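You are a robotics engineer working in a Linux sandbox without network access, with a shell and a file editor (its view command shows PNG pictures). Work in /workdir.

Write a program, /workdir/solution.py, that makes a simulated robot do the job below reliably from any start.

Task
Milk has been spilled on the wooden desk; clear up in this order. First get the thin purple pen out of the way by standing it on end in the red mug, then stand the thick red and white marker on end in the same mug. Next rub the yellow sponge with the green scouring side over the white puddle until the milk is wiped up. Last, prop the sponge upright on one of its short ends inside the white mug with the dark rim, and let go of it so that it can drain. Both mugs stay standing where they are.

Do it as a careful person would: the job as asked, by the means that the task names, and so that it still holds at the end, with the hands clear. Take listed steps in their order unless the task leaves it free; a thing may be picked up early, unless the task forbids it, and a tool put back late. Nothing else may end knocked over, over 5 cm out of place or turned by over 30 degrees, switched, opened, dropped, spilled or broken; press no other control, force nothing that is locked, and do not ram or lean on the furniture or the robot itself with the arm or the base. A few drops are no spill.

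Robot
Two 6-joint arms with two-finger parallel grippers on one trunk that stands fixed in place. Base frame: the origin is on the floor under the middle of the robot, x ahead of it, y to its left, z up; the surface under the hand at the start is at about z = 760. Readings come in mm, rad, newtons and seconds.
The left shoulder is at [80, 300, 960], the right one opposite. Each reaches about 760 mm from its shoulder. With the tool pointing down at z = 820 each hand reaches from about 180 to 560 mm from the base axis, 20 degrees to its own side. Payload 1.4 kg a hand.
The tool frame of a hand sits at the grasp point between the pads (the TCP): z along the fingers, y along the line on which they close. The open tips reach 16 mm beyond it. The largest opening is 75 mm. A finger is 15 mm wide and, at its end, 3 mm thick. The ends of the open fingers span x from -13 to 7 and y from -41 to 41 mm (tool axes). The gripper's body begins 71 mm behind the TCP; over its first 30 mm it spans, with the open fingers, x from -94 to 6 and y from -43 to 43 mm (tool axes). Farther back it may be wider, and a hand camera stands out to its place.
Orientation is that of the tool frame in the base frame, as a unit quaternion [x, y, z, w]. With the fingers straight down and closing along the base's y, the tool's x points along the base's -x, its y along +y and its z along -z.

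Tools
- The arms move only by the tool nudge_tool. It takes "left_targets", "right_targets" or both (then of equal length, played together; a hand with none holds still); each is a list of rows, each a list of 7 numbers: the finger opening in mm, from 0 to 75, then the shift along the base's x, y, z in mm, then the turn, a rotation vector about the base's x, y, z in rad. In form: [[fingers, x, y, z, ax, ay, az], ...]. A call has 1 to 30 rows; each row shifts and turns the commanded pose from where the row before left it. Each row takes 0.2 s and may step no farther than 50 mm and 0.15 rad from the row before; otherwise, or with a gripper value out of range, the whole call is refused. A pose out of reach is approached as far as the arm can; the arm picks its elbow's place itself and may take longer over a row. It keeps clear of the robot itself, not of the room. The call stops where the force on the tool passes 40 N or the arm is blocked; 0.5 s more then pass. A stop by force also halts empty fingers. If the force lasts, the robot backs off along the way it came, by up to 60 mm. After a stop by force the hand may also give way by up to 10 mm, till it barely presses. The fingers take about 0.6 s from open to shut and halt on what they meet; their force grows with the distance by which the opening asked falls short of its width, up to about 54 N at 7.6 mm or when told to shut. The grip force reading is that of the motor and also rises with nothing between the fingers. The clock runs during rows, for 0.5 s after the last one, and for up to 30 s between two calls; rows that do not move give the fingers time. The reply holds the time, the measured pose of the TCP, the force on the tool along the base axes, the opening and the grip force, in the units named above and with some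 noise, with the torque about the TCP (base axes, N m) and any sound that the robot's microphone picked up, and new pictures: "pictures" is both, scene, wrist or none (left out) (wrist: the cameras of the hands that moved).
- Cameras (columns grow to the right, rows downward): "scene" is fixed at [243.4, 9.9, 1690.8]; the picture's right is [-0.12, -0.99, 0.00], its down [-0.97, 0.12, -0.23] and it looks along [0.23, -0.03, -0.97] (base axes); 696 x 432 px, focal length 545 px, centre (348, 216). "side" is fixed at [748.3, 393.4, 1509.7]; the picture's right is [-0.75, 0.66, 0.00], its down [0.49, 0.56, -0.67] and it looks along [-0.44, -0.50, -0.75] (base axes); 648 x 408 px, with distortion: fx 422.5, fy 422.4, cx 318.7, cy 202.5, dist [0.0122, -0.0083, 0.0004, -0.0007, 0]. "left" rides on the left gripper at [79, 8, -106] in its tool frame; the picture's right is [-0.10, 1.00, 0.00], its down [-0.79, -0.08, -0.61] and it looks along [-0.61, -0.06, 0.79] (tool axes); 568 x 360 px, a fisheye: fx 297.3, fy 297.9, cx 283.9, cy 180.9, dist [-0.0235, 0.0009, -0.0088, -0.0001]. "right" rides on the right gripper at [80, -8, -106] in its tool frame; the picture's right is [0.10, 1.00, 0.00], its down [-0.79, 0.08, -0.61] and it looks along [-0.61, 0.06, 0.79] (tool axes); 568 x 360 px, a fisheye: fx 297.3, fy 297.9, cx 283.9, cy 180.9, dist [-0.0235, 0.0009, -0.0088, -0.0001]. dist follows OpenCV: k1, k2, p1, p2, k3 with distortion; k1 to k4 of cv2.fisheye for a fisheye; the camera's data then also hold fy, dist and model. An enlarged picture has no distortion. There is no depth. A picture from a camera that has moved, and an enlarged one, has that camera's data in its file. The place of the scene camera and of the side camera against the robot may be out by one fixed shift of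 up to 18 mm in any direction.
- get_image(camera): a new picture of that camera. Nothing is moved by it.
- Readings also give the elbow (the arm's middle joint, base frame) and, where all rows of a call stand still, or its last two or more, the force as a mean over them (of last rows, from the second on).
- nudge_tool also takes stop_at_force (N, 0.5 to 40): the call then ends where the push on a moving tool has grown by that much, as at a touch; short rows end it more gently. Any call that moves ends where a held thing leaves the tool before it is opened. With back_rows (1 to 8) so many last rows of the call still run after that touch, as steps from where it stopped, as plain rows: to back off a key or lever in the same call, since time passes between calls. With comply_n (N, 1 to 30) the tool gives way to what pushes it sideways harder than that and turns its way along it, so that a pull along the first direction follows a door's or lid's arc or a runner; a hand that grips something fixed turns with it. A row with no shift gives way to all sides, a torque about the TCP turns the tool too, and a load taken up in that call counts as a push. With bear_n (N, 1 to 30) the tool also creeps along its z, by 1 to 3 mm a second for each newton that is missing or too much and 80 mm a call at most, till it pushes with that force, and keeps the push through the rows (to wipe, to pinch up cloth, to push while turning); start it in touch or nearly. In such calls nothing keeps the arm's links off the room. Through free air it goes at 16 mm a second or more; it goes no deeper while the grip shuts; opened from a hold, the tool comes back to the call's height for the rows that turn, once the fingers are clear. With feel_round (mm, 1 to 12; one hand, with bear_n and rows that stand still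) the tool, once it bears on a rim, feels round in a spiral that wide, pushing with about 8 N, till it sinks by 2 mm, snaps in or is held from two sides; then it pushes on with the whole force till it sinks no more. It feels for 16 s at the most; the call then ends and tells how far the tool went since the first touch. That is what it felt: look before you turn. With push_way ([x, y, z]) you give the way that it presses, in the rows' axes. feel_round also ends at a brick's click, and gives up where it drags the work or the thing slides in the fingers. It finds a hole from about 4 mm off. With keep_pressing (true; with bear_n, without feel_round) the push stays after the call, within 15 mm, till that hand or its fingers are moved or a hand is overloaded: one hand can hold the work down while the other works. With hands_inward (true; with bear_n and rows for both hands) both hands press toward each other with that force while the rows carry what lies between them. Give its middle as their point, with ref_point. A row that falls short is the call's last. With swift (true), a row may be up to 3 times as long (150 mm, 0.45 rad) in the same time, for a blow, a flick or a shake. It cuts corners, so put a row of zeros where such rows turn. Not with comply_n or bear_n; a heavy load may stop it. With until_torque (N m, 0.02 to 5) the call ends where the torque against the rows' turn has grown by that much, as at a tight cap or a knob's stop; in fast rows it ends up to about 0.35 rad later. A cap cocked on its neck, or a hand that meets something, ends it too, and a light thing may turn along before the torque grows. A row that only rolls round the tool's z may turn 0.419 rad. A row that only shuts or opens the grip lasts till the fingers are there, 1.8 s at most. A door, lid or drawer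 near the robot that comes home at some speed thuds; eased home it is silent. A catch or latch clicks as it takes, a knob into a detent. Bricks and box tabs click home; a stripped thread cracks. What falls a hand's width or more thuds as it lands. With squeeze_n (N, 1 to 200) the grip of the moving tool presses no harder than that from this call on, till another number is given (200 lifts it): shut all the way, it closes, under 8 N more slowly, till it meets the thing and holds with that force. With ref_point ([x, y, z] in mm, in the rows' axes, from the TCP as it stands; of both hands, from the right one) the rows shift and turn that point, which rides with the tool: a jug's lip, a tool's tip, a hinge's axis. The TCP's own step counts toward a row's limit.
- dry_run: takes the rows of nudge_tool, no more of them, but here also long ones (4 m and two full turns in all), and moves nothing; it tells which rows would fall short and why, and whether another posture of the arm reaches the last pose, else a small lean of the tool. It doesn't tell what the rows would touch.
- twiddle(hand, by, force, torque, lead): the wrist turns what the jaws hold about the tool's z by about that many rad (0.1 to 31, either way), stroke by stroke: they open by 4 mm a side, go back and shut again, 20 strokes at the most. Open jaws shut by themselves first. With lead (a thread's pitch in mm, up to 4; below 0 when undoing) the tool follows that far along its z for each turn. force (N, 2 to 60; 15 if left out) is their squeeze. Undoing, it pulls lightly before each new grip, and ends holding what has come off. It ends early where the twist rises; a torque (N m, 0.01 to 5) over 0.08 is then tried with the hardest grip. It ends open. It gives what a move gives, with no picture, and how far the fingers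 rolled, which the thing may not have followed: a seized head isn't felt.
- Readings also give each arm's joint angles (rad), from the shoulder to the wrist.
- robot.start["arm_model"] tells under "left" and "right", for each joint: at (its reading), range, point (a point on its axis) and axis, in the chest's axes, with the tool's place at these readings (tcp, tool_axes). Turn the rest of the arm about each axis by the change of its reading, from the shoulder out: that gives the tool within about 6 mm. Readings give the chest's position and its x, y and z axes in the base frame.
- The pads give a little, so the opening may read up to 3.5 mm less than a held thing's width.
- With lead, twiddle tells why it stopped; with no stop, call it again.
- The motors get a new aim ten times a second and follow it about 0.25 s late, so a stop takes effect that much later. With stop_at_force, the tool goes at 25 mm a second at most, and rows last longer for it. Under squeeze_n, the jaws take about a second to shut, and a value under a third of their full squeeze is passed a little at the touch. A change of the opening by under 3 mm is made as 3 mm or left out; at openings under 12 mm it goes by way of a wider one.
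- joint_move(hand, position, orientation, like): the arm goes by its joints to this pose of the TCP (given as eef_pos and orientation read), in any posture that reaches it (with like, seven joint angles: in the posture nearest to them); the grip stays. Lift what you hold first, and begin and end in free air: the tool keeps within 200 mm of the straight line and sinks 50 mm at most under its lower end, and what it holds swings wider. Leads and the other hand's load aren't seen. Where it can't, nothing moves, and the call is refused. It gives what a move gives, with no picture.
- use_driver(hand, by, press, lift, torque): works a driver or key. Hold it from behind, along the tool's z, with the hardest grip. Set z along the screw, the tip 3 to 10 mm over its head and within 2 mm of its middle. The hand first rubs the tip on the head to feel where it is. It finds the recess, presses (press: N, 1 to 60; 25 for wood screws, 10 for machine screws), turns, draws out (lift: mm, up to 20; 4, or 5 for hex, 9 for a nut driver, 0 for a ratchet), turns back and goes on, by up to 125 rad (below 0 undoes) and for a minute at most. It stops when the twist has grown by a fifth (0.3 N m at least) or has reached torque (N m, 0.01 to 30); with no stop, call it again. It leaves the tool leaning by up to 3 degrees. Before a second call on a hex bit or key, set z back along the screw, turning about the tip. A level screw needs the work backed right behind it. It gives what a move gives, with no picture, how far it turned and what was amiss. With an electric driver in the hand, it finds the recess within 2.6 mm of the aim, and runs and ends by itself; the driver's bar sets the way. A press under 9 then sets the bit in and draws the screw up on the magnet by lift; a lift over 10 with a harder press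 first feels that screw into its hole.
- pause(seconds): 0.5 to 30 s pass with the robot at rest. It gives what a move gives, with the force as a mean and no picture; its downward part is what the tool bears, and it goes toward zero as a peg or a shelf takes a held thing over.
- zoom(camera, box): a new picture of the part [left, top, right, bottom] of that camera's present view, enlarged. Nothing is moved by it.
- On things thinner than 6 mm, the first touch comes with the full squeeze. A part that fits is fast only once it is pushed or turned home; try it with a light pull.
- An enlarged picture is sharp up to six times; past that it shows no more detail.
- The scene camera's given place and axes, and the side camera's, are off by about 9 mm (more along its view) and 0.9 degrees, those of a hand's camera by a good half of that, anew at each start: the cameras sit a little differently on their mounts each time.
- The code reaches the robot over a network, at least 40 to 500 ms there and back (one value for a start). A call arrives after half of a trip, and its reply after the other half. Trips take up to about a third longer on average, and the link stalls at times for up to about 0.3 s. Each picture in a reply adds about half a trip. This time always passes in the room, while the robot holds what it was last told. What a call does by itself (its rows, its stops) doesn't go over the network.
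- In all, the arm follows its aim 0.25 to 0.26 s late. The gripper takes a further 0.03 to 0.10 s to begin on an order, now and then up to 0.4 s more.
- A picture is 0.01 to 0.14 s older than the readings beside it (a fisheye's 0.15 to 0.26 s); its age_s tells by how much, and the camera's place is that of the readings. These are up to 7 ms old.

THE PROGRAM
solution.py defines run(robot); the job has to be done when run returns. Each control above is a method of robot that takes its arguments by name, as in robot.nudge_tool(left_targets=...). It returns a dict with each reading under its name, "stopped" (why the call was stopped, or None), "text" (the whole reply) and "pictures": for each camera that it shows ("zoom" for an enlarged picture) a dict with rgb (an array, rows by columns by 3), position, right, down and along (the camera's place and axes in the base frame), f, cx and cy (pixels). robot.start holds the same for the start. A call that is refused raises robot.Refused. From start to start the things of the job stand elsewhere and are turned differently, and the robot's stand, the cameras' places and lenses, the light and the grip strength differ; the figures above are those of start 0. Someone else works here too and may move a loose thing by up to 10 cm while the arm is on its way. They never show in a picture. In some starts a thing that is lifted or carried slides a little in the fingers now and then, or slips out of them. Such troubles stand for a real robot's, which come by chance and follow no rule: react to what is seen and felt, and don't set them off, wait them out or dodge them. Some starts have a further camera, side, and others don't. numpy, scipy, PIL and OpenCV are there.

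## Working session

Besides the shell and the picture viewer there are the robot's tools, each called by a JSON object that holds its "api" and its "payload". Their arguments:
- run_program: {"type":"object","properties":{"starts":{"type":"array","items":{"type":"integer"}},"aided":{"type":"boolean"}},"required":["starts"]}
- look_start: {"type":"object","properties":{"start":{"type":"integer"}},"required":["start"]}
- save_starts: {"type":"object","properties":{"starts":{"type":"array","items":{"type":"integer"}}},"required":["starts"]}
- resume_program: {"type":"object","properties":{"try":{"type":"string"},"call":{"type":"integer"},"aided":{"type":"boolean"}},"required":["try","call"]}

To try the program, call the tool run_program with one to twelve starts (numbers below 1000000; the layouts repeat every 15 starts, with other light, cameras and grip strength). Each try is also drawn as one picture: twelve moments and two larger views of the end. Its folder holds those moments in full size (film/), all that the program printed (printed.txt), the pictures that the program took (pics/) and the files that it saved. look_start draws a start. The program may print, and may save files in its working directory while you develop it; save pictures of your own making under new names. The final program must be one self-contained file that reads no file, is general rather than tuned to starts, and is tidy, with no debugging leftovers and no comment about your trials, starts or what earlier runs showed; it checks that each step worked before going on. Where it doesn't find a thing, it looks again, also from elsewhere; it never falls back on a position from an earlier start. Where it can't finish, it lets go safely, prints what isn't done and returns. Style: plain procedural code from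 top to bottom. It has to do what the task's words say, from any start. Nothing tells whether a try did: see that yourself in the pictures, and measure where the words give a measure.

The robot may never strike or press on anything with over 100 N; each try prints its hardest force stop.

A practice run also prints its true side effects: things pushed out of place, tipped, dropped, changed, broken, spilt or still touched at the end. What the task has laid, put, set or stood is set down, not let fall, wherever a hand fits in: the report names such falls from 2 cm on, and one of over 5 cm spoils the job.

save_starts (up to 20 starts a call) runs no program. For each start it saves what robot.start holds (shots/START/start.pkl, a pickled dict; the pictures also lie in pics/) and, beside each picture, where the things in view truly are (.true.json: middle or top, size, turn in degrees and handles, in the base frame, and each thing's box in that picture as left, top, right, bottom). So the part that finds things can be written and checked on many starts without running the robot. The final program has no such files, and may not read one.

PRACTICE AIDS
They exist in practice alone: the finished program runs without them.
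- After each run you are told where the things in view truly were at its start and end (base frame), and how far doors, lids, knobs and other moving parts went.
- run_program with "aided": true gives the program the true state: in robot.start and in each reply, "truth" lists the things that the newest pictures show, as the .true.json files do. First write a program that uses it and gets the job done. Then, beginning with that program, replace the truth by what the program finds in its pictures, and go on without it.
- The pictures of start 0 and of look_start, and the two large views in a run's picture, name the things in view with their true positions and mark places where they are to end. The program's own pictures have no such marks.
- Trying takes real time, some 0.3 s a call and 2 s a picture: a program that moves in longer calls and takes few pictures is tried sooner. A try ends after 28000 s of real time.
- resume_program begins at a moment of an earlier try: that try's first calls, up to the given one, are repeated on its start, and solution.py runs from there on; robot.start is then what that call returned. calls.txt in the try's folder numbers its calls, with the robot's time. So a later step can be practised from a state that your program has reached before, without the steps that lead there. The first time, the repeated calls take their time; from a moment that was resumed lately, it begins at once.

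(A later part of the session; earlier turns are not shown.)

{"api": "run_program", "payload": {"starts": [1,4,9,16,20,23,28,33,46,59], "aided": true}}

```text
start 1: the program ran to its end; ended at 313 s after 196 calls; force stops 0; side effects: none; picture: runs/031_start1/film.png
truly, at the start (base frame, mm): pen middle [508.0, -63.0, 765.0], turned 1.0 degrees; mug middle [548.0, 20.0, 807.0], turned 0.0 degrees; marker pen middle [421.0, 157.0, 769.0], turned -86.0 degrees; sponge middle [556.0, -150.0, 776.0]; enamel mug middle [525.0, -308.0, 800.0], turned 70.0 degrees; step four button middle [563.0, 288.0, 800.0], slid to -0.0 (shut 0.0, open 3.0); step three button middle [563.0, 324.0, 800.0], slid to -0.0 (shut 0.0, open 3.0); step five button middle [563.0, 252.0, 800.0], slid to -0.0 (shut 0.0, open 3.0); step two button middle [563.0, 360.0, 800.0], slid to -0.0 (shut 0.0, open 3.0); step six button middle [563.0, 216.0, 800.0], slid to -0.0 (shut 0.0, open 3.0); step one button middle [563.0, 396.0, 800.0], slid to -0.0 (shut 0.0, open 3.0); step seven button middle [563.0, 180.0, 800.0], slid to -0.0 (shut 0.0, open 3.0); pattern clear button middle [619.0, 320.0, 808.0], slid to -0.0 (shut 0.0, open 3.0); tap tempo button middle [619.0, 270.0, 808.0], slid to -0.0 (shut 0.0, open 3.0); step eight button middle [563.0, 144.0, 800.0], slid to -0.0 (shut 0.0, open 3.0); dust cloth middle [487.0, -496.0, 761.0], its own corners [[383.0, -596.0, 761.0], [581.0, -600.0, 762.0], [585.0, -402.0, 762.0], [391.0, -397.0, 762.0]], 100% lying open
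truly, at the end (base frame, mm): pen middle [508.0, -63.0, 765.0], turned 1.0 degrees; mug middle [548.0, 20.0, 807.0], turned 0.0 degrees; marker pen middle [421.0, 157.0, 769.0], turned -86.0 degrees; sponge middle [416.0, 7.0, 776.0]; enamel mug middle [525.0, -308.0, 800.0], turned 70.0 degrees; dust cloth middle [487.0, -496.0, 761.0], its own corners [[383.0, -596.0, 761.0], [581.0, -600.0, 762.0], [585.0, -402.0, 762.0], [391.0, -397.0, 762.0]], 100% lying open; step two button middle [563.0, 360.0, 800.0], slid to -0.0 (shut 0.0, open 3.0); step three button middle [563.0, 324.0, 800.0], slid to -0.0 (shut 0.0, open 3.0); step one button middle [563.0, 396.0, 800.0], slid to -0.0 (shut 0.0, open 3.0); step four button middle [563.0, 288.0, 800.0], slid to -0.0 (shut 0.0, open 3.0); step five button middle [563.0, 252.0, 800.0], slid to -0.0 (shut 0.0, open 3.0); step six button middle [563.0, 216.0, 800.0], slid to -0.0 (shut 0.0, open 3.0); step seven button middle [563.0, 180.0, 800.0], slid to -0.0 (shut 0.0, open 3.0); master fader middle [526.0, 580.0, 817.0], slid to -0.0 (shut 0.0, open 110.0); pattern clear button middle [619.0, 320.0, 808.0], slid to -0.0 (shut 0.0, open 3.0); drum machine start button middle [619.0, 385.0, 808.0], slid to -0.0 (shut 0.0, open 3.0)
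truly, parts that move: step four button slides from 0 (shut) to 3 (open) mm: -0 at the start, -0 to -0 on the way, -0 at the end; step three button slides from 0 (shut) to 3 (open) mm: -0 at the start, -0 to -0 on the way, -0 at the end; step five button slides from 0 (shut) to 3 (open) mm: -0 at the start, -0 to -0 on the way, -0 at the end; step two button slides from 0 (shut) to 3 (open) mm: -0 at the start, -0 to -0 on the way, -0 at the end; step six button slides from 0 (shut) to 3 (open) mm: -0 at the start, -0 to -0 on the way, -0 at the end; step one button slides from 0 (shut) to 3 (open) mm: -0 at the start, -0 to -0 on the way, -0 at the end; step seven button slides from 0 (shut) to 3 (open) mm: -0 at the start, -0 to -0 on the way, -0 at the end; pattern clear button slides from 0 (shut) to 3 (open) mm: -0 at the start, -0 to -0 on the way, -0 at the end
REL r slide 1.1 fall 3 at opening 2.0 at withdrawal 0.0 z 776 rise 57
REL r slide 1.3 fall 2 at opening 0.0 at withdrawal 0.0 z 776 rise 57
REL r slide 0.1 fall 2 at opening 0.0 at withdrawal 0.0 z 776 rise 59
REL r slide 0.4 fall 1 at opening 1.0 at withdrawal 0.0 z 776 rise 58
312.9 END

start 4: the program ran to its end; ended at 267 s after 202 calls; force stops 1, the hardest at 40 N; side effects: none; picture: runs/031_start4/film.png
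truly, at the start (base frame, mm): pen middle [487.0, -46.0, 765.0], turned 122.0 degrees; mug middle [598.0, 20.0, 807.0], turned 0.0 degrees; marker pen middle [460.0, 179.0, 769.0], turned -29.0 degrees; sponge middle [595.0, -174.0, 776.0]; enamel mug middle [530.0, -301.0, 800.0], turned 27.0 degrees; step four button middle [613.0, 288.0, 800.0], slid to -0.0 (shut 0.0, open 3.0); step three button middle [613.0, 324.0, 800.0], slid to -0.0 (shut 0.0, open 3.0); step five button middle [613.0, 252.0, 800.0], slid to -0.0 (shut 0.0, open 3.0); step two button middle [613.0, 360.0, 800.0], slid to -0.0 (shut 0.0, open 3.0); step six button middle [613.0, 216.0, 800.0], slid to -0.0 (shut 0.0, open 3.0); step one button middle [613.0, 396.0, 800.0], slid to -0.0 (shut 0.0, open 3.0); step seven button middle [613.0, 180.0, 800.0], slid to -0.0 (shut 0.0, open 3.0); dust cloth middle [537.0, -496.0, 761.0], its own corners [[433.0, -596.0, 761.0], [631.0, -600.0, 762.0], [635.0, -402.0, 762.0], [441.0, -397.0, 762.0]], 100% lying open; step eight button middle [613.0, 144.0, 800.0], slid to -0.0 (shut 0.0, open 3.0); pattern clear button middle [669.0, 320.0, 808.0], slid to -0.0 (shut 0.0, open 3.0); tap tempo button middle [669.0, 270.0, 808.0], slid to -0.0 (shut 0.0, open 3.0)
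truly, at the end (base frame, mm): pen middle [487.0, -46.0, 765.0], turned 122.0 degrees; mug middle [598.0, 20.0, 807.0], turned 0.0 degrees; marker pen middle [460.0, 179.0, 769.0], turned -29.0 degrees; sponge middle [595.0, -160.0, 776.0]; enamel mug middle [530.0, -301.0, 800.0], turned 27.0 degrees; dust cloth middle [537.0, -496.0, 761.0], its own corners [[433.0, -596.0, 761.0], [631.0, -600.0, 762.0], [635.0, -402.0, 762.0], [441.0, -397.0, 762.0]], 100% lying open; step two button middle [613.0, 360.0, 800.0], slid to -0.0 (shut 0.0, open 3.0); step three button middle [613.0, 324.0, 800.0], slid to -0.0 (shut 0.0, open 3.0); step one button middle [613.0, 396.0, 800.0], slid to -0.0 (shut 0.0, open 3.0); step four button middle [613.0, 288.0, 800.0], slid to -0.0 (shut 0.0, open 3.0); step five button middle [613.0, 252.0, 800.0], slid to -0.0 (shut 0.0, open 3.0); step six button middle [613.0, 216.0, 800.0], slid to -0.0 (shut 0.0, open 3.0); master fader middle [576.0, 580.0, 817.0], slid to -0.0 (shut 0.0, open 110.0); step seven button middle [613.0, 180.0, 800.0], slid to -0.0 (shut 0.0, open 3.0); pattern clear button middle [669.0, 320.0, 808.0], slid to -0.0 (shut 0.0, open 3.0); drum machine start button middle [669.0, 385.0, 808.0], slid to -0.0 (shut 0.0, open 3.0)
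truly, parts that move: step four button slides from 0 (shut) to 3 (open) mm: -0 at the start, -0 to -0 on the way, -0 at the end; step three button slides from 0 (shut) to 3 (open) mm: -0 at the start, -0 to -0 on the way, -0 at the end; step five button slides from 0 (shut) to 3 (open) mm: -0 at the start, -0 to -0 on the way, -0 at the end; step two button slides from 0 (shut) to 3 (open) mm: -0 at the start, -0 to -0 on the way, -0 at the end; step six button slides from 0 (shut) to 3 (open) mm: -0 at the start, -0 to -0 on the way, -0 at the end; step one button slides from 0 (shut) to 3 (open) mm: -0 at the start, -0 to -0 on the way, -0 at the end; step seven button slides from 0 (shut) to 3 (open) mm: -0 at the start, -0 to -0 on the way, -0 at the end; step eight button slides from 0 (shut) to 3 (open) mm: -0 at the start, -0 to -0 on the way, -0 at the end
REL r slide 0.6 fall 3 at opening 0.0 at withdrawal 0.0 z 776 rise 53
REL r slide 0.6 fall 3 at opening 0.0 at withdrawal 0.0 z 776 rise 47
201.7 Setback: the right hand was stopped: stopped in row 4 (right hand): the force on the tool passed its limit at 40 N (the
REL r slide 1.3 fall 1 at opening 1.0 at withdrawal 0.0 z 776 rise 49
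REL r slide 0.3 fall 2 at opening 0.0 at withdrawal 0.0 z 776 rise 48
266.5 END

start 9: the program ran to its end; ended at 251 s after 199 calls; force stops 0; side effects: none; picture: runs/031_start9/film.png
truly, at the start (base frame, mm): pen middle [515.0, 43.0, 765.0], turned 3.0 degrees; mug middle [548.0, 120.0, 807.0], turned 0.0 degrees; marker pen middle [438.0, 250.0, 769.0], turned 134.0 degrees; sponge middle [540.0, -60.0, 776.0]; enamel mug middle [542.0, -180.0, 800.0], turned -170.0 degrees; dust cloth middle [487.0, -396.0, 761.0], its own corners [[383.0, -496.0, 761.0], [581.0, -500.0, 762.0], [585.0, -302.0, 762.0], [391.0, -297.0, 762.0]], 100% lying open; step seven button middle [563.0, 280.0, 800.0], slid to -0.0 (shut 0.0, open 3.0); step six button middle [563.0, 316.0, 800.0], slid to -0.0 (shut 0.0, open 3.0); step eight button middle [563.0, 244.0, 800.0], slid to -0.0 (shut 0.0, open 3.0); step five button middle [563.0, 352.0, 800.0], slid to -0.0 (shut 0.0, open 3.0); step four button middle [563.0, 388.0, 800.0], slid to -0.0 (shut 0.0, open 3.0); step three button middle [563.0, 424.0, 800.0], slid to -0.0 (shut 0.0, open 3.0); tap tempo button middle [619.0, 370.0, 808.0], slid to -0.0 (shut 0.0, open 3.0); step two button middle [563.0, 460.0, 800.0], slid to -0.0 (shut 0.0, open 3.0); pattern clear button middle [619.0, 420.0, 808.0], slid to -0.0 (shut 0.0, open 3.0); drum machine middle [625.0, 370.0, 790.0], turned -90.0 degrees
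truly, at the end (base frame, mm): pen middle [515.0, 43.0, 765.0], turned 3.0 degrees; mug middle [548.0, 120.0, 807.0], turned 0.0 degrees; marker pen middle [438.0, 250.0, 769.0], turned 134.0 degrees; sponge middle [417.0, 103.0, 776.0]; enamel mug middle [542.0, -180.0, 800.0], turned -170.0 degrees; dust cloth middle [487.0, -396.0, 761.0], its own corners [[383.0, -496.0, 761.0], [581.0, -500.0, 762.0], [585.0, -302.0, 762.0], [391.0, -297.0, 762.0]], 100% lying open; step five button middle [563.0, 352.0, 800.0], slid to -0.0 (shut 0.0, open 3.0); step six button middle [563.0, 316.0, 800.0], slid to -0.0 (shut 0.0, open 3.0); step four button middle [563.0, 388.0, 800.0], slid to -0.0 (shut 0.0, open 3.0); step seven button middle [563.0, 280.0, 800.0], slid to -0.0 (shut 0.0, open 3.0); step three button middle [563.0, 424.0, 800.0], slid to -0.0 (shut 0.0, open 3.0); step eight button middle [563.0, 244.0, 800.0], slid to -0.0 (shut 0.0, open 3.0); step two button middle [563.0, 460.0, 800.0], slid to -0.0 (shut 0.0, open 3.0); step one button middle [563.0, 496.0, 800.0], slid to -0.0 (shut 0.0, open 3.0); tap tempo button middle [619.0, 370.0, 808.0], slid to -0.0 (shut 0.0, open 3.0); pattern clear button middle [619.0, 420.0, 808.0], slid to -0.0 (shut 0.0, open 3.0)
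truly, parts that move: step seven button slides from 0 (shut) to 3 (open) mm: -0 at the start, -0 to -0 on the way, -0 at the end; step six button slides from 0 (shut) to 3 (open) mm: -0 at the start, -0 to -0 on the way, -0 at the end; step eight button slides from 0 (shut) to 3 (open) mm: -0 at the start, -0 to -0 on the way, -0 at the end; step five button slides from 0 (shut) to 3 (open) mm: -0 at the start, -0 to -0 on the way, -0 at the end; step four button slides from 0 (shut) to 3 (open) mm: -0 at the start, -0 to -0 on the way, -0 at the end; step three button slides from 0 (shut) to 3 (open) mm: -0 at the start, -0 to -0 on the way, -0 at the end; tap tempo button slides from 0 (shut) to 3 (open) mm: -0 at the start, -0 to -0 on the way, -0 at the end; step two button slides from 0 (shut) to 3 (open) mm: -0 at the start, -0 to -0 on the way, -0 at the end
REL r slide 0.8 fall 2 at opening 1.0 at withdrawal 0.0 z 776 rise 48
REL l slide 0.6 fall 2 at opening 1.0 at withdrawal 0.0 z 776 rise 59
REL l slide 0.3 fall 0 at opening 0.0 at withdrawal 0.0 z 776 rise 60
REL l slide 0.4 fall 1 at opening 0.0 at withdrawal 0.0 z 776 rise 60
251.0 END

start 16: the program ran to its end; ended at 279 s after 199 calls; force stops 0; side effects: none; picture: runs/031_start16/film.png
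truly, at the start (base frame, mm): pen middle [508.0, -63.0, 765.0], turned 1.0 degrees; mug middle [548.0, 20.0, 807.0], turned 0.0 degrees; marker pen middle [421.0, 157.0, 769.0], turned -86.0 degrees; sponge middle [556.0, -150.0, 776.0]; enamel mug middle [525.0, -308.0, 800.0], turned 70.0 degrees; step four button middle [563.0, 288.0, 800.0], slid to -0.0 (shut 0.0, open 3.0); step three button middle [563.0, 324.0, 800.0], slid to -0.0 (shut 0.0, open 3.0); step five button middle [563.0, 252.0, 800.0], slid to -0.0 (shut 0.0, open 3.0); step two button middle [563.0, 360.0, 800.0], slid to -0.0 (shut 0.0, open 3.0); step six button middle [563.0, 216.0, 800.0], slid to -0.0 (shut 0.0, open 3.0); step one button middle [563.0, 396.0, 800.0], slid to -0.0 (shut 0.0, open 3.0); step seven button middle [563.0, 180.0, 800.0], slid to -0.0 (shut 0.0, open 3.0); pattern clear button middle [619.0, 320.0, 808.0], slid to -0.0 (shut 0.0, open 3.0); tap tempo button middle [619.0, 270.0, 808.0], slid to -0.0 (shut 0.0, open 3.0); step eight button middle [563.0, 144.0, 800.0], slid to -0.0 (shut 0.0, open 3.0); drum machine start button middle [619.0, 385.0, 808.0], slid to -0.0 (shut 0.0, open 3.0)
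truly, at the end (base frame, mm): pen middle [508.0, -63.0, 765.0], turned 1.0 degrees; mug middle [548.0, 20.0, 807.0], turned 0.0 degrees; marker pen middle [421.0, 157.0, 769.0], turned -86.0 degrees; sponge middle [416.0, 4.0, 776.0]; enamel mug middle [525.0, -308.0, 800.0], turned 70.0 degrees; dust cloth middle [487.0, -496.0, 761.0], its own corners [[383.0, -596.0, 761.0], [581.0, -600.0, 762.0], [585.0, -402.0, 762.0], [391.0, -397.0, 762.0]], 100% lying open; step two button middle [563.0, 360.0, 800.0], slid to -0.0 (shut 0.0, open 3.0); step three button middle [563.0, 324.0, 800.0], slid to -0.0 (shut 0.0, open 3.0); step one button middle [563.0, 396.0, 800.0], slid to -0.0 (shut 0.0, open 3.0); step four button middle [563.0, 288.0, 800.0], slid to -0.0 (shut 0.0, open 3.0); step five button middle [563.0, 252.0, 800.0], slid to -0.0 (shut 0.0, open 3.0); step six button middle [563.0, 216.0, 800.0], slid to -0.0 (shut 0.0, open 3.0); step seven button middle [563.0, 180.0, 800.0], slid to -0.0 (shut 0.0, open 3.0); master fader middle [526.0, 580.0, 817.0], slid to -0.0 (shut 0.0, open 110.0); pattern clear button middle [619.0, 320.0, 808.0], slid to -0.0 (shut 0.0, open 3.0); drum machine start button middle [619.0, 385.0, 808.0], slid to -0.0 (shut 0.0, open 3.0)
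truly, parts that move: step four button slides from 0 (shut) to 3 (open) mm: -0 at the start, -0 to -0 on the way, -0 at the end; step three button slides from 0 (shut) to 3 (open) mm: -0 at the start, -0 to -0 on the way, -0 at the end; step five button slides from 0 (shut) to 3 (open) mm: -0 at the start, -0 to -0 on the way, -0 at the end; step two button slides from 0 (shut) to 3 (open) mm: -0 at the start, -0 to -0 on the way, -0 at the end; step six button slides from 0 (shut) to 3 (open) mm: -0 at the start, -0 to -0 on the way, -0 at the end; step one button slides from 0 (shut) to 3 (open) mm: -0 at the start, -0 to -0 on the way, -0 at the end; step seven button slides from 0 (shut) to 3 (open) mm: -0 at the start, -0 to -0 on the way, -0 at the end; pattern clear button slides from 0 (shut) to 3 (open) mm: -0 at the start, -0 to -0 on the way, -0 at the end
REL r slide 0.2 fall 2 at opening 1.0 at withdrawal 0.0 z 776 rise 56
REL r slide 0.5 fall 3 at opening 1.0 at withdrawal 0.0 z 776 rise 59
REL r slide 0.3 fall 2 at opening 0.0 at withdrawal 0.0 z 776 rise 59
REL r slide 0.7 fall 2 at opening 1.4 at withdrawal 0.0 z 776 rise 58
278.4 END

start 20: the program ran to its end; ended at 285 s after 231 calls; force stops 0; side effects: none; picture: runs/031_start20/film.png
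truly, at the start (base frame, mm): pen middle [453.0, 19.0, 765.0], turned -11.0 degrees; mug middle [514.0, 128.0, 807.0], turned -59.0 degrees; marker pen middle [402.0, 225.0, 769.0], turned 81.0 degrees; sponge middle [531.0, -55.0, 776.0]; enamel mug middle [464.0, -195.0, 800.0], turned 157.0 degrees; dust cloth middle [487.0, -396.0, 761.0], its own corners [[383.0, -496.0, 761.0], [581.0, -500.0, 762.0], [585.0, -302.0, 762.0], [391.0, -297.0, 762.0]], 100% lying open; step six button middle [563.0, 316.0, 800.0], slid to -0.0 (shut 0.0, open 3.0); step seven button middle [563.0, 280.0, 800.0], slid to -0.0 (shut 0.0, open 3.0); step five button middle [563.0, 352.0, 800.0], slid to -0.0 (shut 0.0, open 3.0); step eight button middle [563.0, 244.0, 800.0], slid to -0.0 (shut 0.0, open 3.0); step four button middle [563.0, 388.0, 800.0], slid to -0.0 (shut 0.0, open 3.0); step three button middle [563.0, 424.0, 800.0], slid to -0.0 (shut 0.0, open 3.0); tap tempo button middle [619.0, 370.0, 808.0], slid to -0.0 (shut 0.0, open 3.0); step two button middle [563.0, 460.0, 800.0], slid to -0.0 (shut 0.0, open 3.0); pattern clear button middle [619.0, 420.0, 808.0], slid to -0.0 (shut 0.0, open 3.0); drum machine middle [625.0, 370.0, 790.0], turned -90.0 degrees
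truly, at the end (base frame, mm): pen middle [453.0, 19.0, 765.0], turned -11.0 degrees; mug middle [514.0, 128.0, 807.0], turned -59.0 degrees; marker pen middle [402.0, 225.0, 769.0], turned 81.0 degrees; sponge middle [520.0, -70.0, 776.0]; enamel mug middle [534.0, -205.0, 800.0], turned 154.0 degrees; dust cloth middle [487.0, -396.0, 761.0], its own corners [[383.0, -496.0, 761.0], [581.0, -500.0, 762.0], [585.0, -302.0, 762.0], [391.0, -297.0, 762.0]], 100% lying open; step five button middle [563.0, 352.0, 800.0], slid to -0.0 (shut 0.0, open 3.0); step six button middle [563.0, 316.0, 800.0], slid to -0.0 (shut 0.0, open 3.0); step four button middle [563.0, 388.0, 800.0], slid to -0.0 (shut 0.0, open 3.0); step seven button middle [563.0, 280.0, 800.0], slid to -0.0 (shut 0.0, open 3.0); step three button middle [563.0, 424.0, 800.0], slid to -0.0 (shut 0.0, open 3.0); step eight button middle [563.0, 244.0, 800.0], slid to -0.0 (shut 0.0, open 3.0); step two button middle [563.0, 460.0, 800.0], slid to -0.0 (shut 0.0, open 3.0); step one button middle [563.0, 496.0, 800.0], slid to -0.0 (shut 0.0, open 3.0); tap tempo button middle [619.0, 370.0, 808.0], slid to -0.0 (shut 0.0, open 3.0); pattern clear button middle [619.0, 420.0, 808.0], slid to -0.0 (shut 0.0, open 3.0)
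truly, parts that move: step six button slides from 0 (shut) to 3 (open) mm: -0 at the start, -0 to -0 on the way, -0 at the end; step seven button slides from 0 (shut) to 3 (open) mm: -0 at the start, -0 to -0 on the way, -0 at the end; step five button slides from 0 (shut) to 3 (open) mm: -0 at the start, -0 to -0 on the way, -0 at the end; step eight button slides from 0 (shut) to 3 (open) mm: -0 at the start, -0 to -0 on the way, -0 at the end; step four button slides from 0 (shut) to 3 (open) mm: -0 at the start, -0 to -0 on the way, -0 at the end; step three button slides from 0 (shut) to 3 (open) mm: -0 at the start, -0 to -0 on the way, -0 at the end; tap tempo button slides from 0 (shut) to 3 (open) mm: -0 at the start, -0 to -0 on the way, -0 at the end; step two button slides from 0 (shut) to 3 (open) mm: -0 at the start, -0 to -0 on the way, -0 at the end
9.4 MOVED white mug [67.5 -5.7  0. ]
REL r slide 1.7 fall 2 at opening 1.0 at withdrawal 0.0 z 776 rise 54
REL r slide 1.0 fall 1 at opening 1.4 at withdrawal 0.0 z 776 rise 55
REL r slide 0.9 fall 2 at opening 0.0 at withdrawal 0.0 z 776 rise 49
REL r slide 0.0 fall 1 at opening 1.0 at withdrawal 0.0 z 776 rise 60
285.4 END

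start 23: the program ran to its end; ended at 340 s after 200 calls; force stops 0; side effects: none; picture: runs/031_start23/film.png
truly, at the start (base frame, mm): pen middle [525.0, -49.0, 765.0], turned 5.0 degrees; mug middle [598.0, 20.0, 807.0], turned 0.0 degrees; marker pen middle [440.0, 179.0, 769.0], turned -56.0 degrees; sponge middle [581.0, -144.0, 776.0]; enamel mug middle [515.0, -312.0, 800.0], turned 17.0 degrees; step four button middle [613.0, 288.0, 800.0], slid to -0.0 (shut 0.0, open 3.0); step three button middle [613.0, 324.0, 800.0], slid to -0.0 (shut 0.0, open 3.0); step five button middle [613.0, 252.0, 800.0], slid to -0.0 (shut 0.0, open 3.0); step two button middle [613.0, 360.0, 800.0], slid to -0.0 (shut 0.0, open 3.0); step six button middle [613.0, 216.0, 800.0], slid to -0.0 (shut 0.0, open 3.0); step one button middle [613.0, 396.0, 800.0], slid to -0.0 (shut 0.0, open 3.0); step seven button middle [613.0, 180.0, 800.0], slid to -0.0 (shut 0.0, open 3.0); dust cloth middle [537.0, -496.0, 761.0], its own corners [[433.0, -596.0, 761.0], [631.0, -600.0, 762.0], [635.0, -402.0, 762.0], [441.0, -397.0, 762.0]], 100% lying open; step eight button middle [613.0, 144.0, 800.0], slid to -0.0 (shut 0.0, open 3.0); pattern clear button middle [669.0, 320.0, 808.0], slid to -0.0 (shut 0.0, open 3.0); tap tempo button middle [669.0, 270.0, 808.0], slid to -0.0 (shut 0.0, open 3.0)
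truly, at the end (base frame, mm): pen middle [525.0, -49.0, 765.0], turned 5.0 degrees; mug middle [598.0, 20.0, 807.0], turned 0.0 degrees; marker pen middle [440.0, 179.0, 769.0], turned -56.0 degrees; sponge middle [435.0, 29.0, 776.0]; enamel mug middle [515.0, -312.0, 800.0], turned 17.0 degrees; dust cloth middle [537.0, -496.0, 761.0], its own corners [[433.0, -596.0, 761.0], [631.0, -600.0, 762.0], [635.0, -402.0, 762.0], [441.0, -397.0, 762.0]], 100% lying open; step two button middle [613.0, 360.0, 800.0], slid to -0.0 (shut 0.0, open 3.0); step three button middle [613.0, 324.0, 800.0], slid to -0.0 (shut 0.0, open 3.0); step one button middle [613.0, 396.0, 800.0], slid to -0.0 (shut 0.0, open 3.0); step four button middle [613.0, 288.0, 800.0], slid to -0.0 (shut 0.0, open 3.0); step five button middle [613.0, 252.0, 800.0], slid to -0.0 (shut 0.0, open 3.0); step six button middle [613.0, 216.0, 800.0], slid to -0.0 (shut 0.0, open 3.0); master fader middle [576.0, 580.0, 817.0], slid to -0.0 (shut 0.0, open 110.0); step seven button middle [613.0, 180.0, 800.0], slid to -0.0 (shut 0.0, open 3.0); pattern clear button middle [669.0, 320.0, 808.0], slid to -0.0 (shut 0.0, open 3.0); drum machine start button middle [669.0, 385.0, 808.0], slid to -0.0 (shut 0.0, open 3.0)
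truly, parts that move: step four button slides from 0 (shut) to 3 (open) mm: -0 at the start, -0 to -0 on the way, -0 at the end; step three button slides from 0 (shut) to 3 (open) mm: -0 at the start, -0 to -0 on the way, -0 at the end; step five button slides from 0 (shut) to 3 (open) mm: -0 at the start, -0 to -0 on the way, -0 at the end; step two button slides from 0 (shut) to 3 (open) mm: -0 at the start, -0 to -0 on the way, -0 at the end; step six button slides from 0 (shut) to 3 (open) mm: -0 at the start, -0 to -0 on the way, -0 at the end; step one button slides from 0 (shut) to 3 (open) mm: -0 at the start, -0 to -0 on the way, -0 at the end; step seven button slides from 0 (shut) to 3 (open) mm: -0 at the start, -0 to -0 on the way, -0 at the end; step eight button slides from 0 (shut) to 3 (open) mm: -0 at the start, -0 to -0 on the way, -0 at the end
REL r slide 1.5 fall 2 at opening 2.2 at withdrawal 0.0 z 776 rise 58
REL r slide 0.7 fall 1 at opening 0.0 at withdrawal 0.0 z 776 rise 56
REL r slide 0.3 fall 2 at opening 1.4 at withdrawal 0.0 z 776 rise 58
REL r slide 0.2 fall 1 at opening 0.0 at withdrawal 0.0 z 776 rise 59
339.3 END

start 28: the program ran to its end; ended at 274 s after 203 calls; force stops 0; side effects: none; picture: runs/031_start28/film.png
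truly, at the start (base frame, mm): pen middle [540.0, -2.0, 765.0], turned -2.0 degrees; mug middle [561.0, 81.0, 807.0], turned 157.0 degrees; marker pen middle [489.0, 246.0, 769.0], turned 92.0 degrees; sponge middle [590.0, -60.0, 776.0]; enamel mug middle [567.0, -226.0, 800.0], turned -155.0 degrees; dust cloth middle [537.0, -396.0, 761.0], its own corners [[433.0, -496.0, 761.0], [631.0, -500.0, 762.0], [635.0, -302.0, 762.0], [441.0, -297.0, 762.0]], 100% lying open; step six button middle [613.0, 316.0, 800.0], slid to -0.0 (shut 0.0, open 3.0); step seven button middle [613.0, 280.0, 800.0], slid to -0.0 (shut 0.0, open 3.0); step five button middle [613.0, 352.0, 800.0], slid to -0.0 (shut 0.0, open 3.0); step eight button middle [613.0, 244.0, 800.0], slid to -0.0 (shut 0.0, open 3.0); step four button middle [613.0, 388.0, 800.0], slid to -0.0 (shut 0.0, open 3.0); step three button middle [613.0, 424.0, 800.0], slid to -0.0 (shut 0.0, open 3.0); step two button middle [613.0, 460.0, 800.0], slid to -0.0 (shut 0.0, open 3.0); tap tempo button middle [669.0, 370.0, 808.0], slid to -0.0 (shut 0.0, open 3.0); step one button middle [613.0, 496.0, 800.0], slid to -0.0 (shut 0.0, open 3.0); pattern clear button middle [669.0, 420.0, 808.0], slid to -0.0 (shut 0.0, open 3.0)
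truly, at the end (base frame, mm): pen middle [540.0, -2.0, 765.0], turned -2.0 degrees; mug middle [561.0, 81.0, 807.0], turned 157.0 degrees; marker pen middle [489.0, 246.0, 769.0], turned 92.0 degrees; sponge middle [577.0, -83.0, 776.0]; enamel mug middle [567.0, -226.0, 800.0], turned -155.0 degrees; dust cloth middle [537.0, -396.0, 761.0], its own corners [[433.0, -496.0, 761.0], [631.0, -500.0, 762.0], [635.0, -302.0, 762.0], [441.0, -297.0, 762.0]], 100% lying open; step five button middle [613.0, 352.0, 800.0], slid to -0.0 (shut 0.0, open 3.0); step six button middle [613.0, 316.0, 800.0], slid to -0.0 (shut 0.0, open 3.0); step four button middle [613.0, 388.0, 800.0], slid to -0.0 (shut 0.0, open 3.0); step seven button middle [613.0, 280.0, 800.0], slid to -0.0 (shut 0.0, open 3.0); step three button middle [613.0, 424.0, 800.0], slid to -0.0 (shut 0.0, open 3.0); step eight button middle [613.0, 244.0, 800.0], slid to -0.0 (shut 0.0, open 3.0); step two button middle [613.0, 460.0, 800.0], slid to -0.0 (shut 0.0, open 3.0); step one button middle [613.0, 496.0, 800.0], slid to -0.0 (shut 0.0, open 3.0); tap tempo button middle [669.0, 370.0, 808.0], slid to -0.0 (shut 0.0, open 3.0); pattern clear button middle [669.0, 420.0, 808.0], slid to -0.0 (shut 0.0, open 3.0)
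truly, parts that move: step six button slides from 0 (shut) to 3 (open) mm: -0 at the start, -0 to -0 on the way, -0 at the end; step seven button slides from 0 (shut) to 3 (open) mm: -0 at the start, -0 to -0 on the way, -0 at the end; step five button slides from 0 (shut) to 3 (open) mm: -0 at the start, -0 to -0 on the way, -0 at the end; step eight button slides from 0 (shut) to 3 (open) mm: -0 at the start, -0 to -0 on the way, -0 at the end; step four button slides from 0 (shut) to 3 (open) mm: -0 at the start, -0 to -0 on the way, -0 at the end; step three button slides from 0 (shut) to 3 (open) mm: -0 at the start, -0 to -0 on the way, -0 at the end; step two button slides from 0 (shut) to 3 (open) mm: -0 at the start, -0 to -0 on the way, -0 at the end; tap tempo button slides from 0 (shut) to 3 (open) mm: -0 at the start, -0 to -0 on the way, -0 at the end
REL r slide 1.4 fall 1 at opening 2.0 at withdrawal 0.0 z 776 rise 48
REL r slide 0.3 fall 2 at opening 0.0 at withdrawal 0.0 z 776 rise 49
REL r slide 0.1 fall 1 at opening 1.0 at withdrawal 0.0 z 776 rise 49
REL r slide 0.4 fall 1 at opening 0.0 at withdrawal 0.0 z 776 rise 50
274.2 END

start 33: the program ran to its end; ended at 239 s after 201 calls; force stops 0; side effects: none; picture: runs/031_start33/film.png
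truly, at the start (base frame, mm): pen middle [476.0, 31.0, 765.0], turned 16.0 degrees; mug middle [548.0, 120.0, 807.0], turned 0.0 degrees; marker pen middle [408.0, 232.0, 769.0], turned 35.0 degrees; sponge middle [540.0, -60.0, 776.0]; enamel mug middle [498.0, -202.0, 800.0], turned 120.0 degrees; dust cloth middle [487.0, -396.0, 761.0], its own corners [[383.0, -496.0, 761.0], [581.0, -500.0, 762.0], [585.0, -302.0, 762.0], [391.0, -297.0, 762.0]], 100% lying open; step six button middle [563.0, 316.0, 800.0], slid to -0.0 (shut 0.0, open 3.0); step seven button middle [563.0, 280.0, 800.0], slid to -0.0 (shut 0.0, open 3.0); step five button middle [563.0, 352.0, 800.0], slid to -0.0 (shut 0.0, open 3.0); step eight button middle [563.0, 244.0, 800.0], slid to -0.0 (shut 0.0, open 3.0); step four button middle [563.0, 388.0, 800.0], slid to -0.0 (shut 0.0, open 3.0); step three button middle [563.0, 424.0, 800.0], slid to -0.0 (shut 0.0, open 3.0); step two button middle [563.0, 460.0, 800.0], slid to -0.0 (shut 0.0, open 3.0); tap tempo button middle [619.0, 370.0, 808.0], slid to -0.0 (shut 0.0, open 3.0); pattern clear button middle [619.0, 420.0, 808.0], slid to -0.0 (shut 0.0, open 3.0); drum machine middle [625.0, 370.0, 790.0], turned -90.0 degrees
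truly, at the end (base frame, mm): pen middle [476.0, 31.0, 765.0], turned 16.0 degrees; mug middle [548.0, 120.0, 807.0], turned 0.0 degrees; marker pen middle [408.0, 232.0, 769.0], turned 35.0 degrees; sponge middle [397.0, 109.0, 776.0]; enamel mug middle [498.0, -202.0, 800.0], turned 120.0 degrees; dust cloth middle [487.0, -396.0, 761.0], its own corners [[383.0, -496.0, 761.0], [581.0, -500.0, 762.0], [585.0, -302.0, 762.0], [391.0, -297.0, 762.0]], 100% lying open; step five button middle [563.0, 352.0, 800.0], slid to -0.0 (shut 0.0, open 3.0); step six button middle [563.0, 316.0, 800.0], slid to -0.0 (shut 0.0, open 3.0); step four button middle [563.0, 388.0, 800.0], slid to -0.0 (shut 0.0, open 3.0); step seven button middle [563.0, 280.0, 800.0], slid to -0.0 (shut 0.0, open 3.0); step three button middle [563.0, 424.0, 800.0], slid to -0.0 (shut 0.0, open 3.0); step eight button middle [563.0, 244.0, 800.0], slid to -0.0 (shut 0.0, open 3.0); step two button middle [563.0, 460.0, 800.0], slid to -0.0 (shut 0.0, open 3.0); step one button middle [563.0, 496.0, 800.0], slid to -0.0 (shut 0.0, open 3.0); tap tempo button middle [619.0, 370.0, 808.0], slid to -0.0 (shut 0.0, open 3.0); pattern clear button middle [619.0, 420.0, 808.0], slid to -0.0 (shut 0.0, open 3.0)
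truly, parts that move: step six button slides from 0 (shut) to 3 (open) mm: -0 at the start, -0 to -0 on the way, -0 at the end; step seven button slides from 0 (shut) to 3 (open) mm: -0 at the start, -0 to -0 on the way, -0 at the end; step five button slides from 0 (shut) to 3 (open) mm: -0 at the start, -0 to -0 on the way, -0 at the end; step eight button slides from 0 (shut) to 3 (open) mm: -0 at the start, -0 to -0 on the way, -0 at the end; step four button slides from 0 (shut) to 3 (open) mm: -0 at the start, -0 to -0 on the way, -0 at the end; step three button slides from 0 (shut) to 3 (open) mm: -0 at the start, -0 to -0 on the way, -0 at the end; step two button slides from 0 (shut) to 3 (open) mm: -0 at the start, -0 to -0 on the way, -0 at the end; tap tempo button slides from 0 (shut) to 3 (open) mm: -0 at the start, -0 to -0 on the way, -0 at the end
REL r slide 1.0 fall 1 at opening 2.2 at withdrawal 0.0 z 776 rise 55
REL l slide 0.2 fall 2 at opening 0.0 at withdrawal 0.0 z 776 rise 58
REL l slide 0.8 fall 1 at opening 1.4 at withdrawal 0.0 z 776 rise 54
REL l slide 0.3 fall 0 at opening 1.0 at withdrawal 0.0 z 776 rise 58
238.9 END

start 46: the program ran to its end; ended at 270 s after 205 calls; force stops 0; side effects: none; picture: runs/031_start46/film.png
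truly, at the start (base frame, mm): pen middle [508.0, -63.0, 765.0], turned 1.0 degrees; mug middle [548.0, 20.0, 807.0], turned 0.0 degrees; marker pen middle [421.0, 157.0, 769.0], turned -86.0 degrees; sponge middle [556.0, -150.0, 776.0]; enamel mug middle [525.0, -308.0, 800.0], turned 70.0 degrees; step four button middle [563.0, 288.0, 800.0], slid to -0.0 (shut 0.0, open 3.0); step three button middle [563.0, 324.0, 800.0], slid to -0.0 (shut 0.0, open 3.0); step five button middle [563.0, 252.0, 800.0], slid to -0.0 (shut 0.0, open 3.0); step two button middle [563.0, 360.0, 800.0], slid to -0.0 (shut 0.0, open 3.0); step six button middle [563.0, 216.0, 800.0], slid to -0.0 (shut 0.0, open 3.0); step one button middle [563.0, 396.0, 800.0], slid to -0.0 (shut 0.0, open 3.0); step seven button middle [563.0, 180.0, 800.0], slid to -0.0 (shut 0.0, open 3.0); pattern clear button middle [619.0, 320.0, 808.0], slid to -0.0 (shut 0.0, open 3.0); tap tempo button middle [619.0, 270.0, 808.0], slid to -0.0 (shut 0.0, open 3.0); step eight button middle [563.0, 144.0, 800.0], slid to -0.0 (shut 0.0, open 3.0); dust cloth middle [487.0, -496.0, 761.0], its own corners [[383.0, -596.0, 761.0], [581.0, -600.0, 762.0], [585.0, -402.0, 762.0], [391.0, -397.0, 762.0]], 100% lying open
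truly, at the end (base frame, mm): pen middle [508.0, -63.0, 765.0], turned 1.0 degrees; mug middle [548.0, 20.0, 807.0], turned 0.0 degrees; marker pen middle [421.0, 157.0, 769.0], turned -86.0 degrees; sponge middle [397.0, -18.0, 776.0]; enamel mug middle [525.0, -308.0, 800.0], turned 70.0 degrees; dust cloth middle [487.0, -496.0, 761.0], its own corners [[383.0, -596.0, 761.0], [581.0, -600.0, 762.0], [585.0, -402.0, 762.0], [391.0, -397.0, 762.0]], 100% lying open; step two button middle [563.0, 360.0, 800.0], slid to -0.0 (shut 0.0, open 3.0); step three button middle [563.0, 324.0, 800.0], slid to -0.0 (shut 0.0, open 3.0); step one button middle [563.0, 396.0, 800.0], slid to -0.0 (shut 0.0, open 3.0); step four button middle [563.0, 288.0, 800.0], slid to -0.0 (shut 0.0, open 3.0); step five button middle [563.0, 252.0, 800.0], slid to -0.0 (shut 0.0, open 3.0); step six button middle [563.0, 216.0, 800.0], slid to -0.0 (shut 0.0, open 3.0); step seven button middle [563.0, 180.0, 800.0], slid to -0.0 (shut 0.0, open 3.0); master fader middle [526.0, 580.0, 817.0], slid to -0.0 (shut 0.0, open 110.0); pattern clear button middle [619.0, 320.0, 808.0], slid to -0.0 (shut 0.0, open 3.0); drum machine start button middle [619.0, 385.0, 808.0], slid to -0.0 (shut 0.0, open 3.0)
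truly, parts that move: step four button slides from 0 (shut) to 3 (open) mm: -0 at the start, -0 to -0 on the way, -0 at the end; step three button slides from 0 (shut) to 3 (open) mm: -0 at the start, -0 to -0 on the way, -0 at the end; step five button slides from 0 (shut) to 3 (open) mm: -0 at the start, -0 to -0 on the way, -0 at the end; step two button slides from 0 (shut) to 3 (open) mm: -0 at the start, -0 to -0 on the way, -0 at the end; step six button slides from 0 (shut) to 3 (open) mm: -0 at the start, -0 to -0 on the way, -0 at the end; step one button slides from 0 (shut) to 3 (open) mm: -0 at the start, -0 to -0 on the way, -0 at the end; step seven button slides from 0 (shut) to 3 (open) mm: -0 at the start, -0 to -0 on the way, -0 at the end; pattern clear button slides from 0 (shut) to 3 (open) mm: -0 at the start, -0 to -0 on the way, -0 at the end
REL r slide 0.7 fall 4 at opening 3.6 at withdrawal 0.0 z 776 rise 59
REL r slide 0.6 fall 1 at opening 1.0 at withdrawal 0.0 z 776 rise 58
REL r slide 0.2 fall 1 at opening 0.0 at withdrawal 0.0 z 776 rise 61
REL r slide 0.1 fall 1 at opening 1.4 at withdrawal 0.0 z 776 rise 60
269.5 END

start 59: the program ran to its end; ended at 56 s after 38 calls; force stops 0; side effects: sponge was laid on the spill, not wiped over it; picture: runs/031_start59/film.png
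truly, at the start (base frame, mm): pen middle [479.0, 7.0, 765.0], turned -6.0 degrees; mug middle [548.0, 70.0, 807.0], turned 0.0 degrees; marker pen middle [395.0, 136.0, 769.0], turned 153.0 degrees; sponge middle [540.0, -76.0, 776.0]; enamel mug middle [526.0, -262.0, 800.0], turned -15.0 degrees; step five button middle [563.0, 302.0, 800.0], slid to -0.0 (shut 0.0, open 3.0); step six button middle [563.0, 266.0, 800.0], slid to -0.0 (shut 0.0, open 3.0); step four button middle [563.0, 338.0, 800.0], slid to -0.0 (shut 0.0, open 3.0); step seven button middle [563.0, 230.0, 800.0], slid to -0.0 (shut 0.0, open 3.0); step three button middle [563.0, 374.0, 800.0], slid to -0.0 (shut 0.0, open 3.0); dust cloth middle [487.0, -446.0, 761.0], its own corners [[383.0, -546.0, 761.0], [581.0, -550.0, 762.0], [585.0, -352.0, 762.0], [391.0, -347.0, 762.0]], 100% lying open; step eight button middle [563.0, 194.0, 800.0], slid to -0.0 (shut 0.0, open 3.0); step two button middle [563.0, 410.0, 800.0], slid to -0.0 (shut 0.0, open 3.0); tap tempo button middle [619.0, 320.0, 808.0], slid to -0.0 (shut 0.0, open 3.0); step one button middle [563.0, 446.0, 800.0], slid to -0.0 (shut 0.0, open 3.0); pattern clear button middle [619.0, 370.0, 808.0], slid to -0.0 (shut 0.0, open 3.0)
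truly, at the end (base frame, mm): pen middle [479.0, 7.0, 765.0], turned -6.0 degrees; mug middle [548.0, 70.0, 807.0], turned 0.0 degrees; marker pen middle [395.0, 136.0, 769.0], turned 153.0 degrees; sponge middle [571.0, -86.0, 793.0]; enamel mug middle [526.0, -262.0, 800.0], turned -15.0 degrees; dust cloth middle [487.0, -446.0, 761.0], its own corners [[383.0, -546.0, 761.0], [581.0, -550.0, 762.0], [585.0, -352.0, 762.0], [391.0, -347.0, 762.0]], 100% lying open; step four button middle [563.0, 338.0, 800.0], slid to -0.0 (shut 0.0, open 3.0); step three button middle [563.0, 374.0, 800.0], slid to -0.0 (shut 0.0, open 3.0); step five button middle [563.0, 302.0, 800.0], slid to -0.0 (shut 0.0, open 3.0); step two button middle [563.0, 410.0, 800.0], slid to -0.0 (shut 0.0, open 3.0); step six button middle [563.0, 266.0, 800.0], slid to -0.0 (shut 0.0, open 3.0); step one button middle [563.0, 446.0, 800.0], slid to -0.0 (shut 0.0, open 3.0); step seven button middle [563.0, 230.0, 800.0], slid to -0.0 (shut 0.0, open 3.0); step eight button middle [563.0, 194.0, 800.0], slid to -0.0 (shut 0.0, open 3.0); pattern clear button middle [619.0, 370.0, 808.0], slid to -0.0 (shut 0.0, open 3.0); tap tempo button middle [619.0, 320.0, 808.0], slid to -0.0 (shut 0.0, open 3.0)
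truly, parts that move: step five button slides from 0 (shut) to 3 (open) mm: -0 at the start, -0 to -0 on the way, -0 at the end; step six button slides from 0 (shut) to 3 (open) mm: -0 at the start, -0 to -0 on the way, -0 at the end; step four button slides from 0 (shut) to 3 (open) mm: -0 at the start, -0 to -0 on the way, -0 at the end; step seven button slides from 0 (shut) to 3 (open) mm: -0 at the start, -0 to -0 on the way, -0 at the end; step three button slides from 0 (shut) to 3 (open) mm: -0 at the start, -0 to -0 on the way, -0 at the end; step eight button slides from 0 (shut) to 3 (open) mm: -0 at the start, -0 to -0 on the way, -0 at the end; step two button slides from 0 (shut) to 3 (open) mm: -0 at the start, -0 to -0 on the way, -0 at the end; tap tempo button slides from 0 (shut) to 3 (open) mm: -0 at the start, -0 to -0 on the way, -0 at the end
43.7 Setback: the sponge is unseen
no sponge ['pen', 'marker', 'red mug', 'white mug', 'sponge on edge']
51.5 END
```

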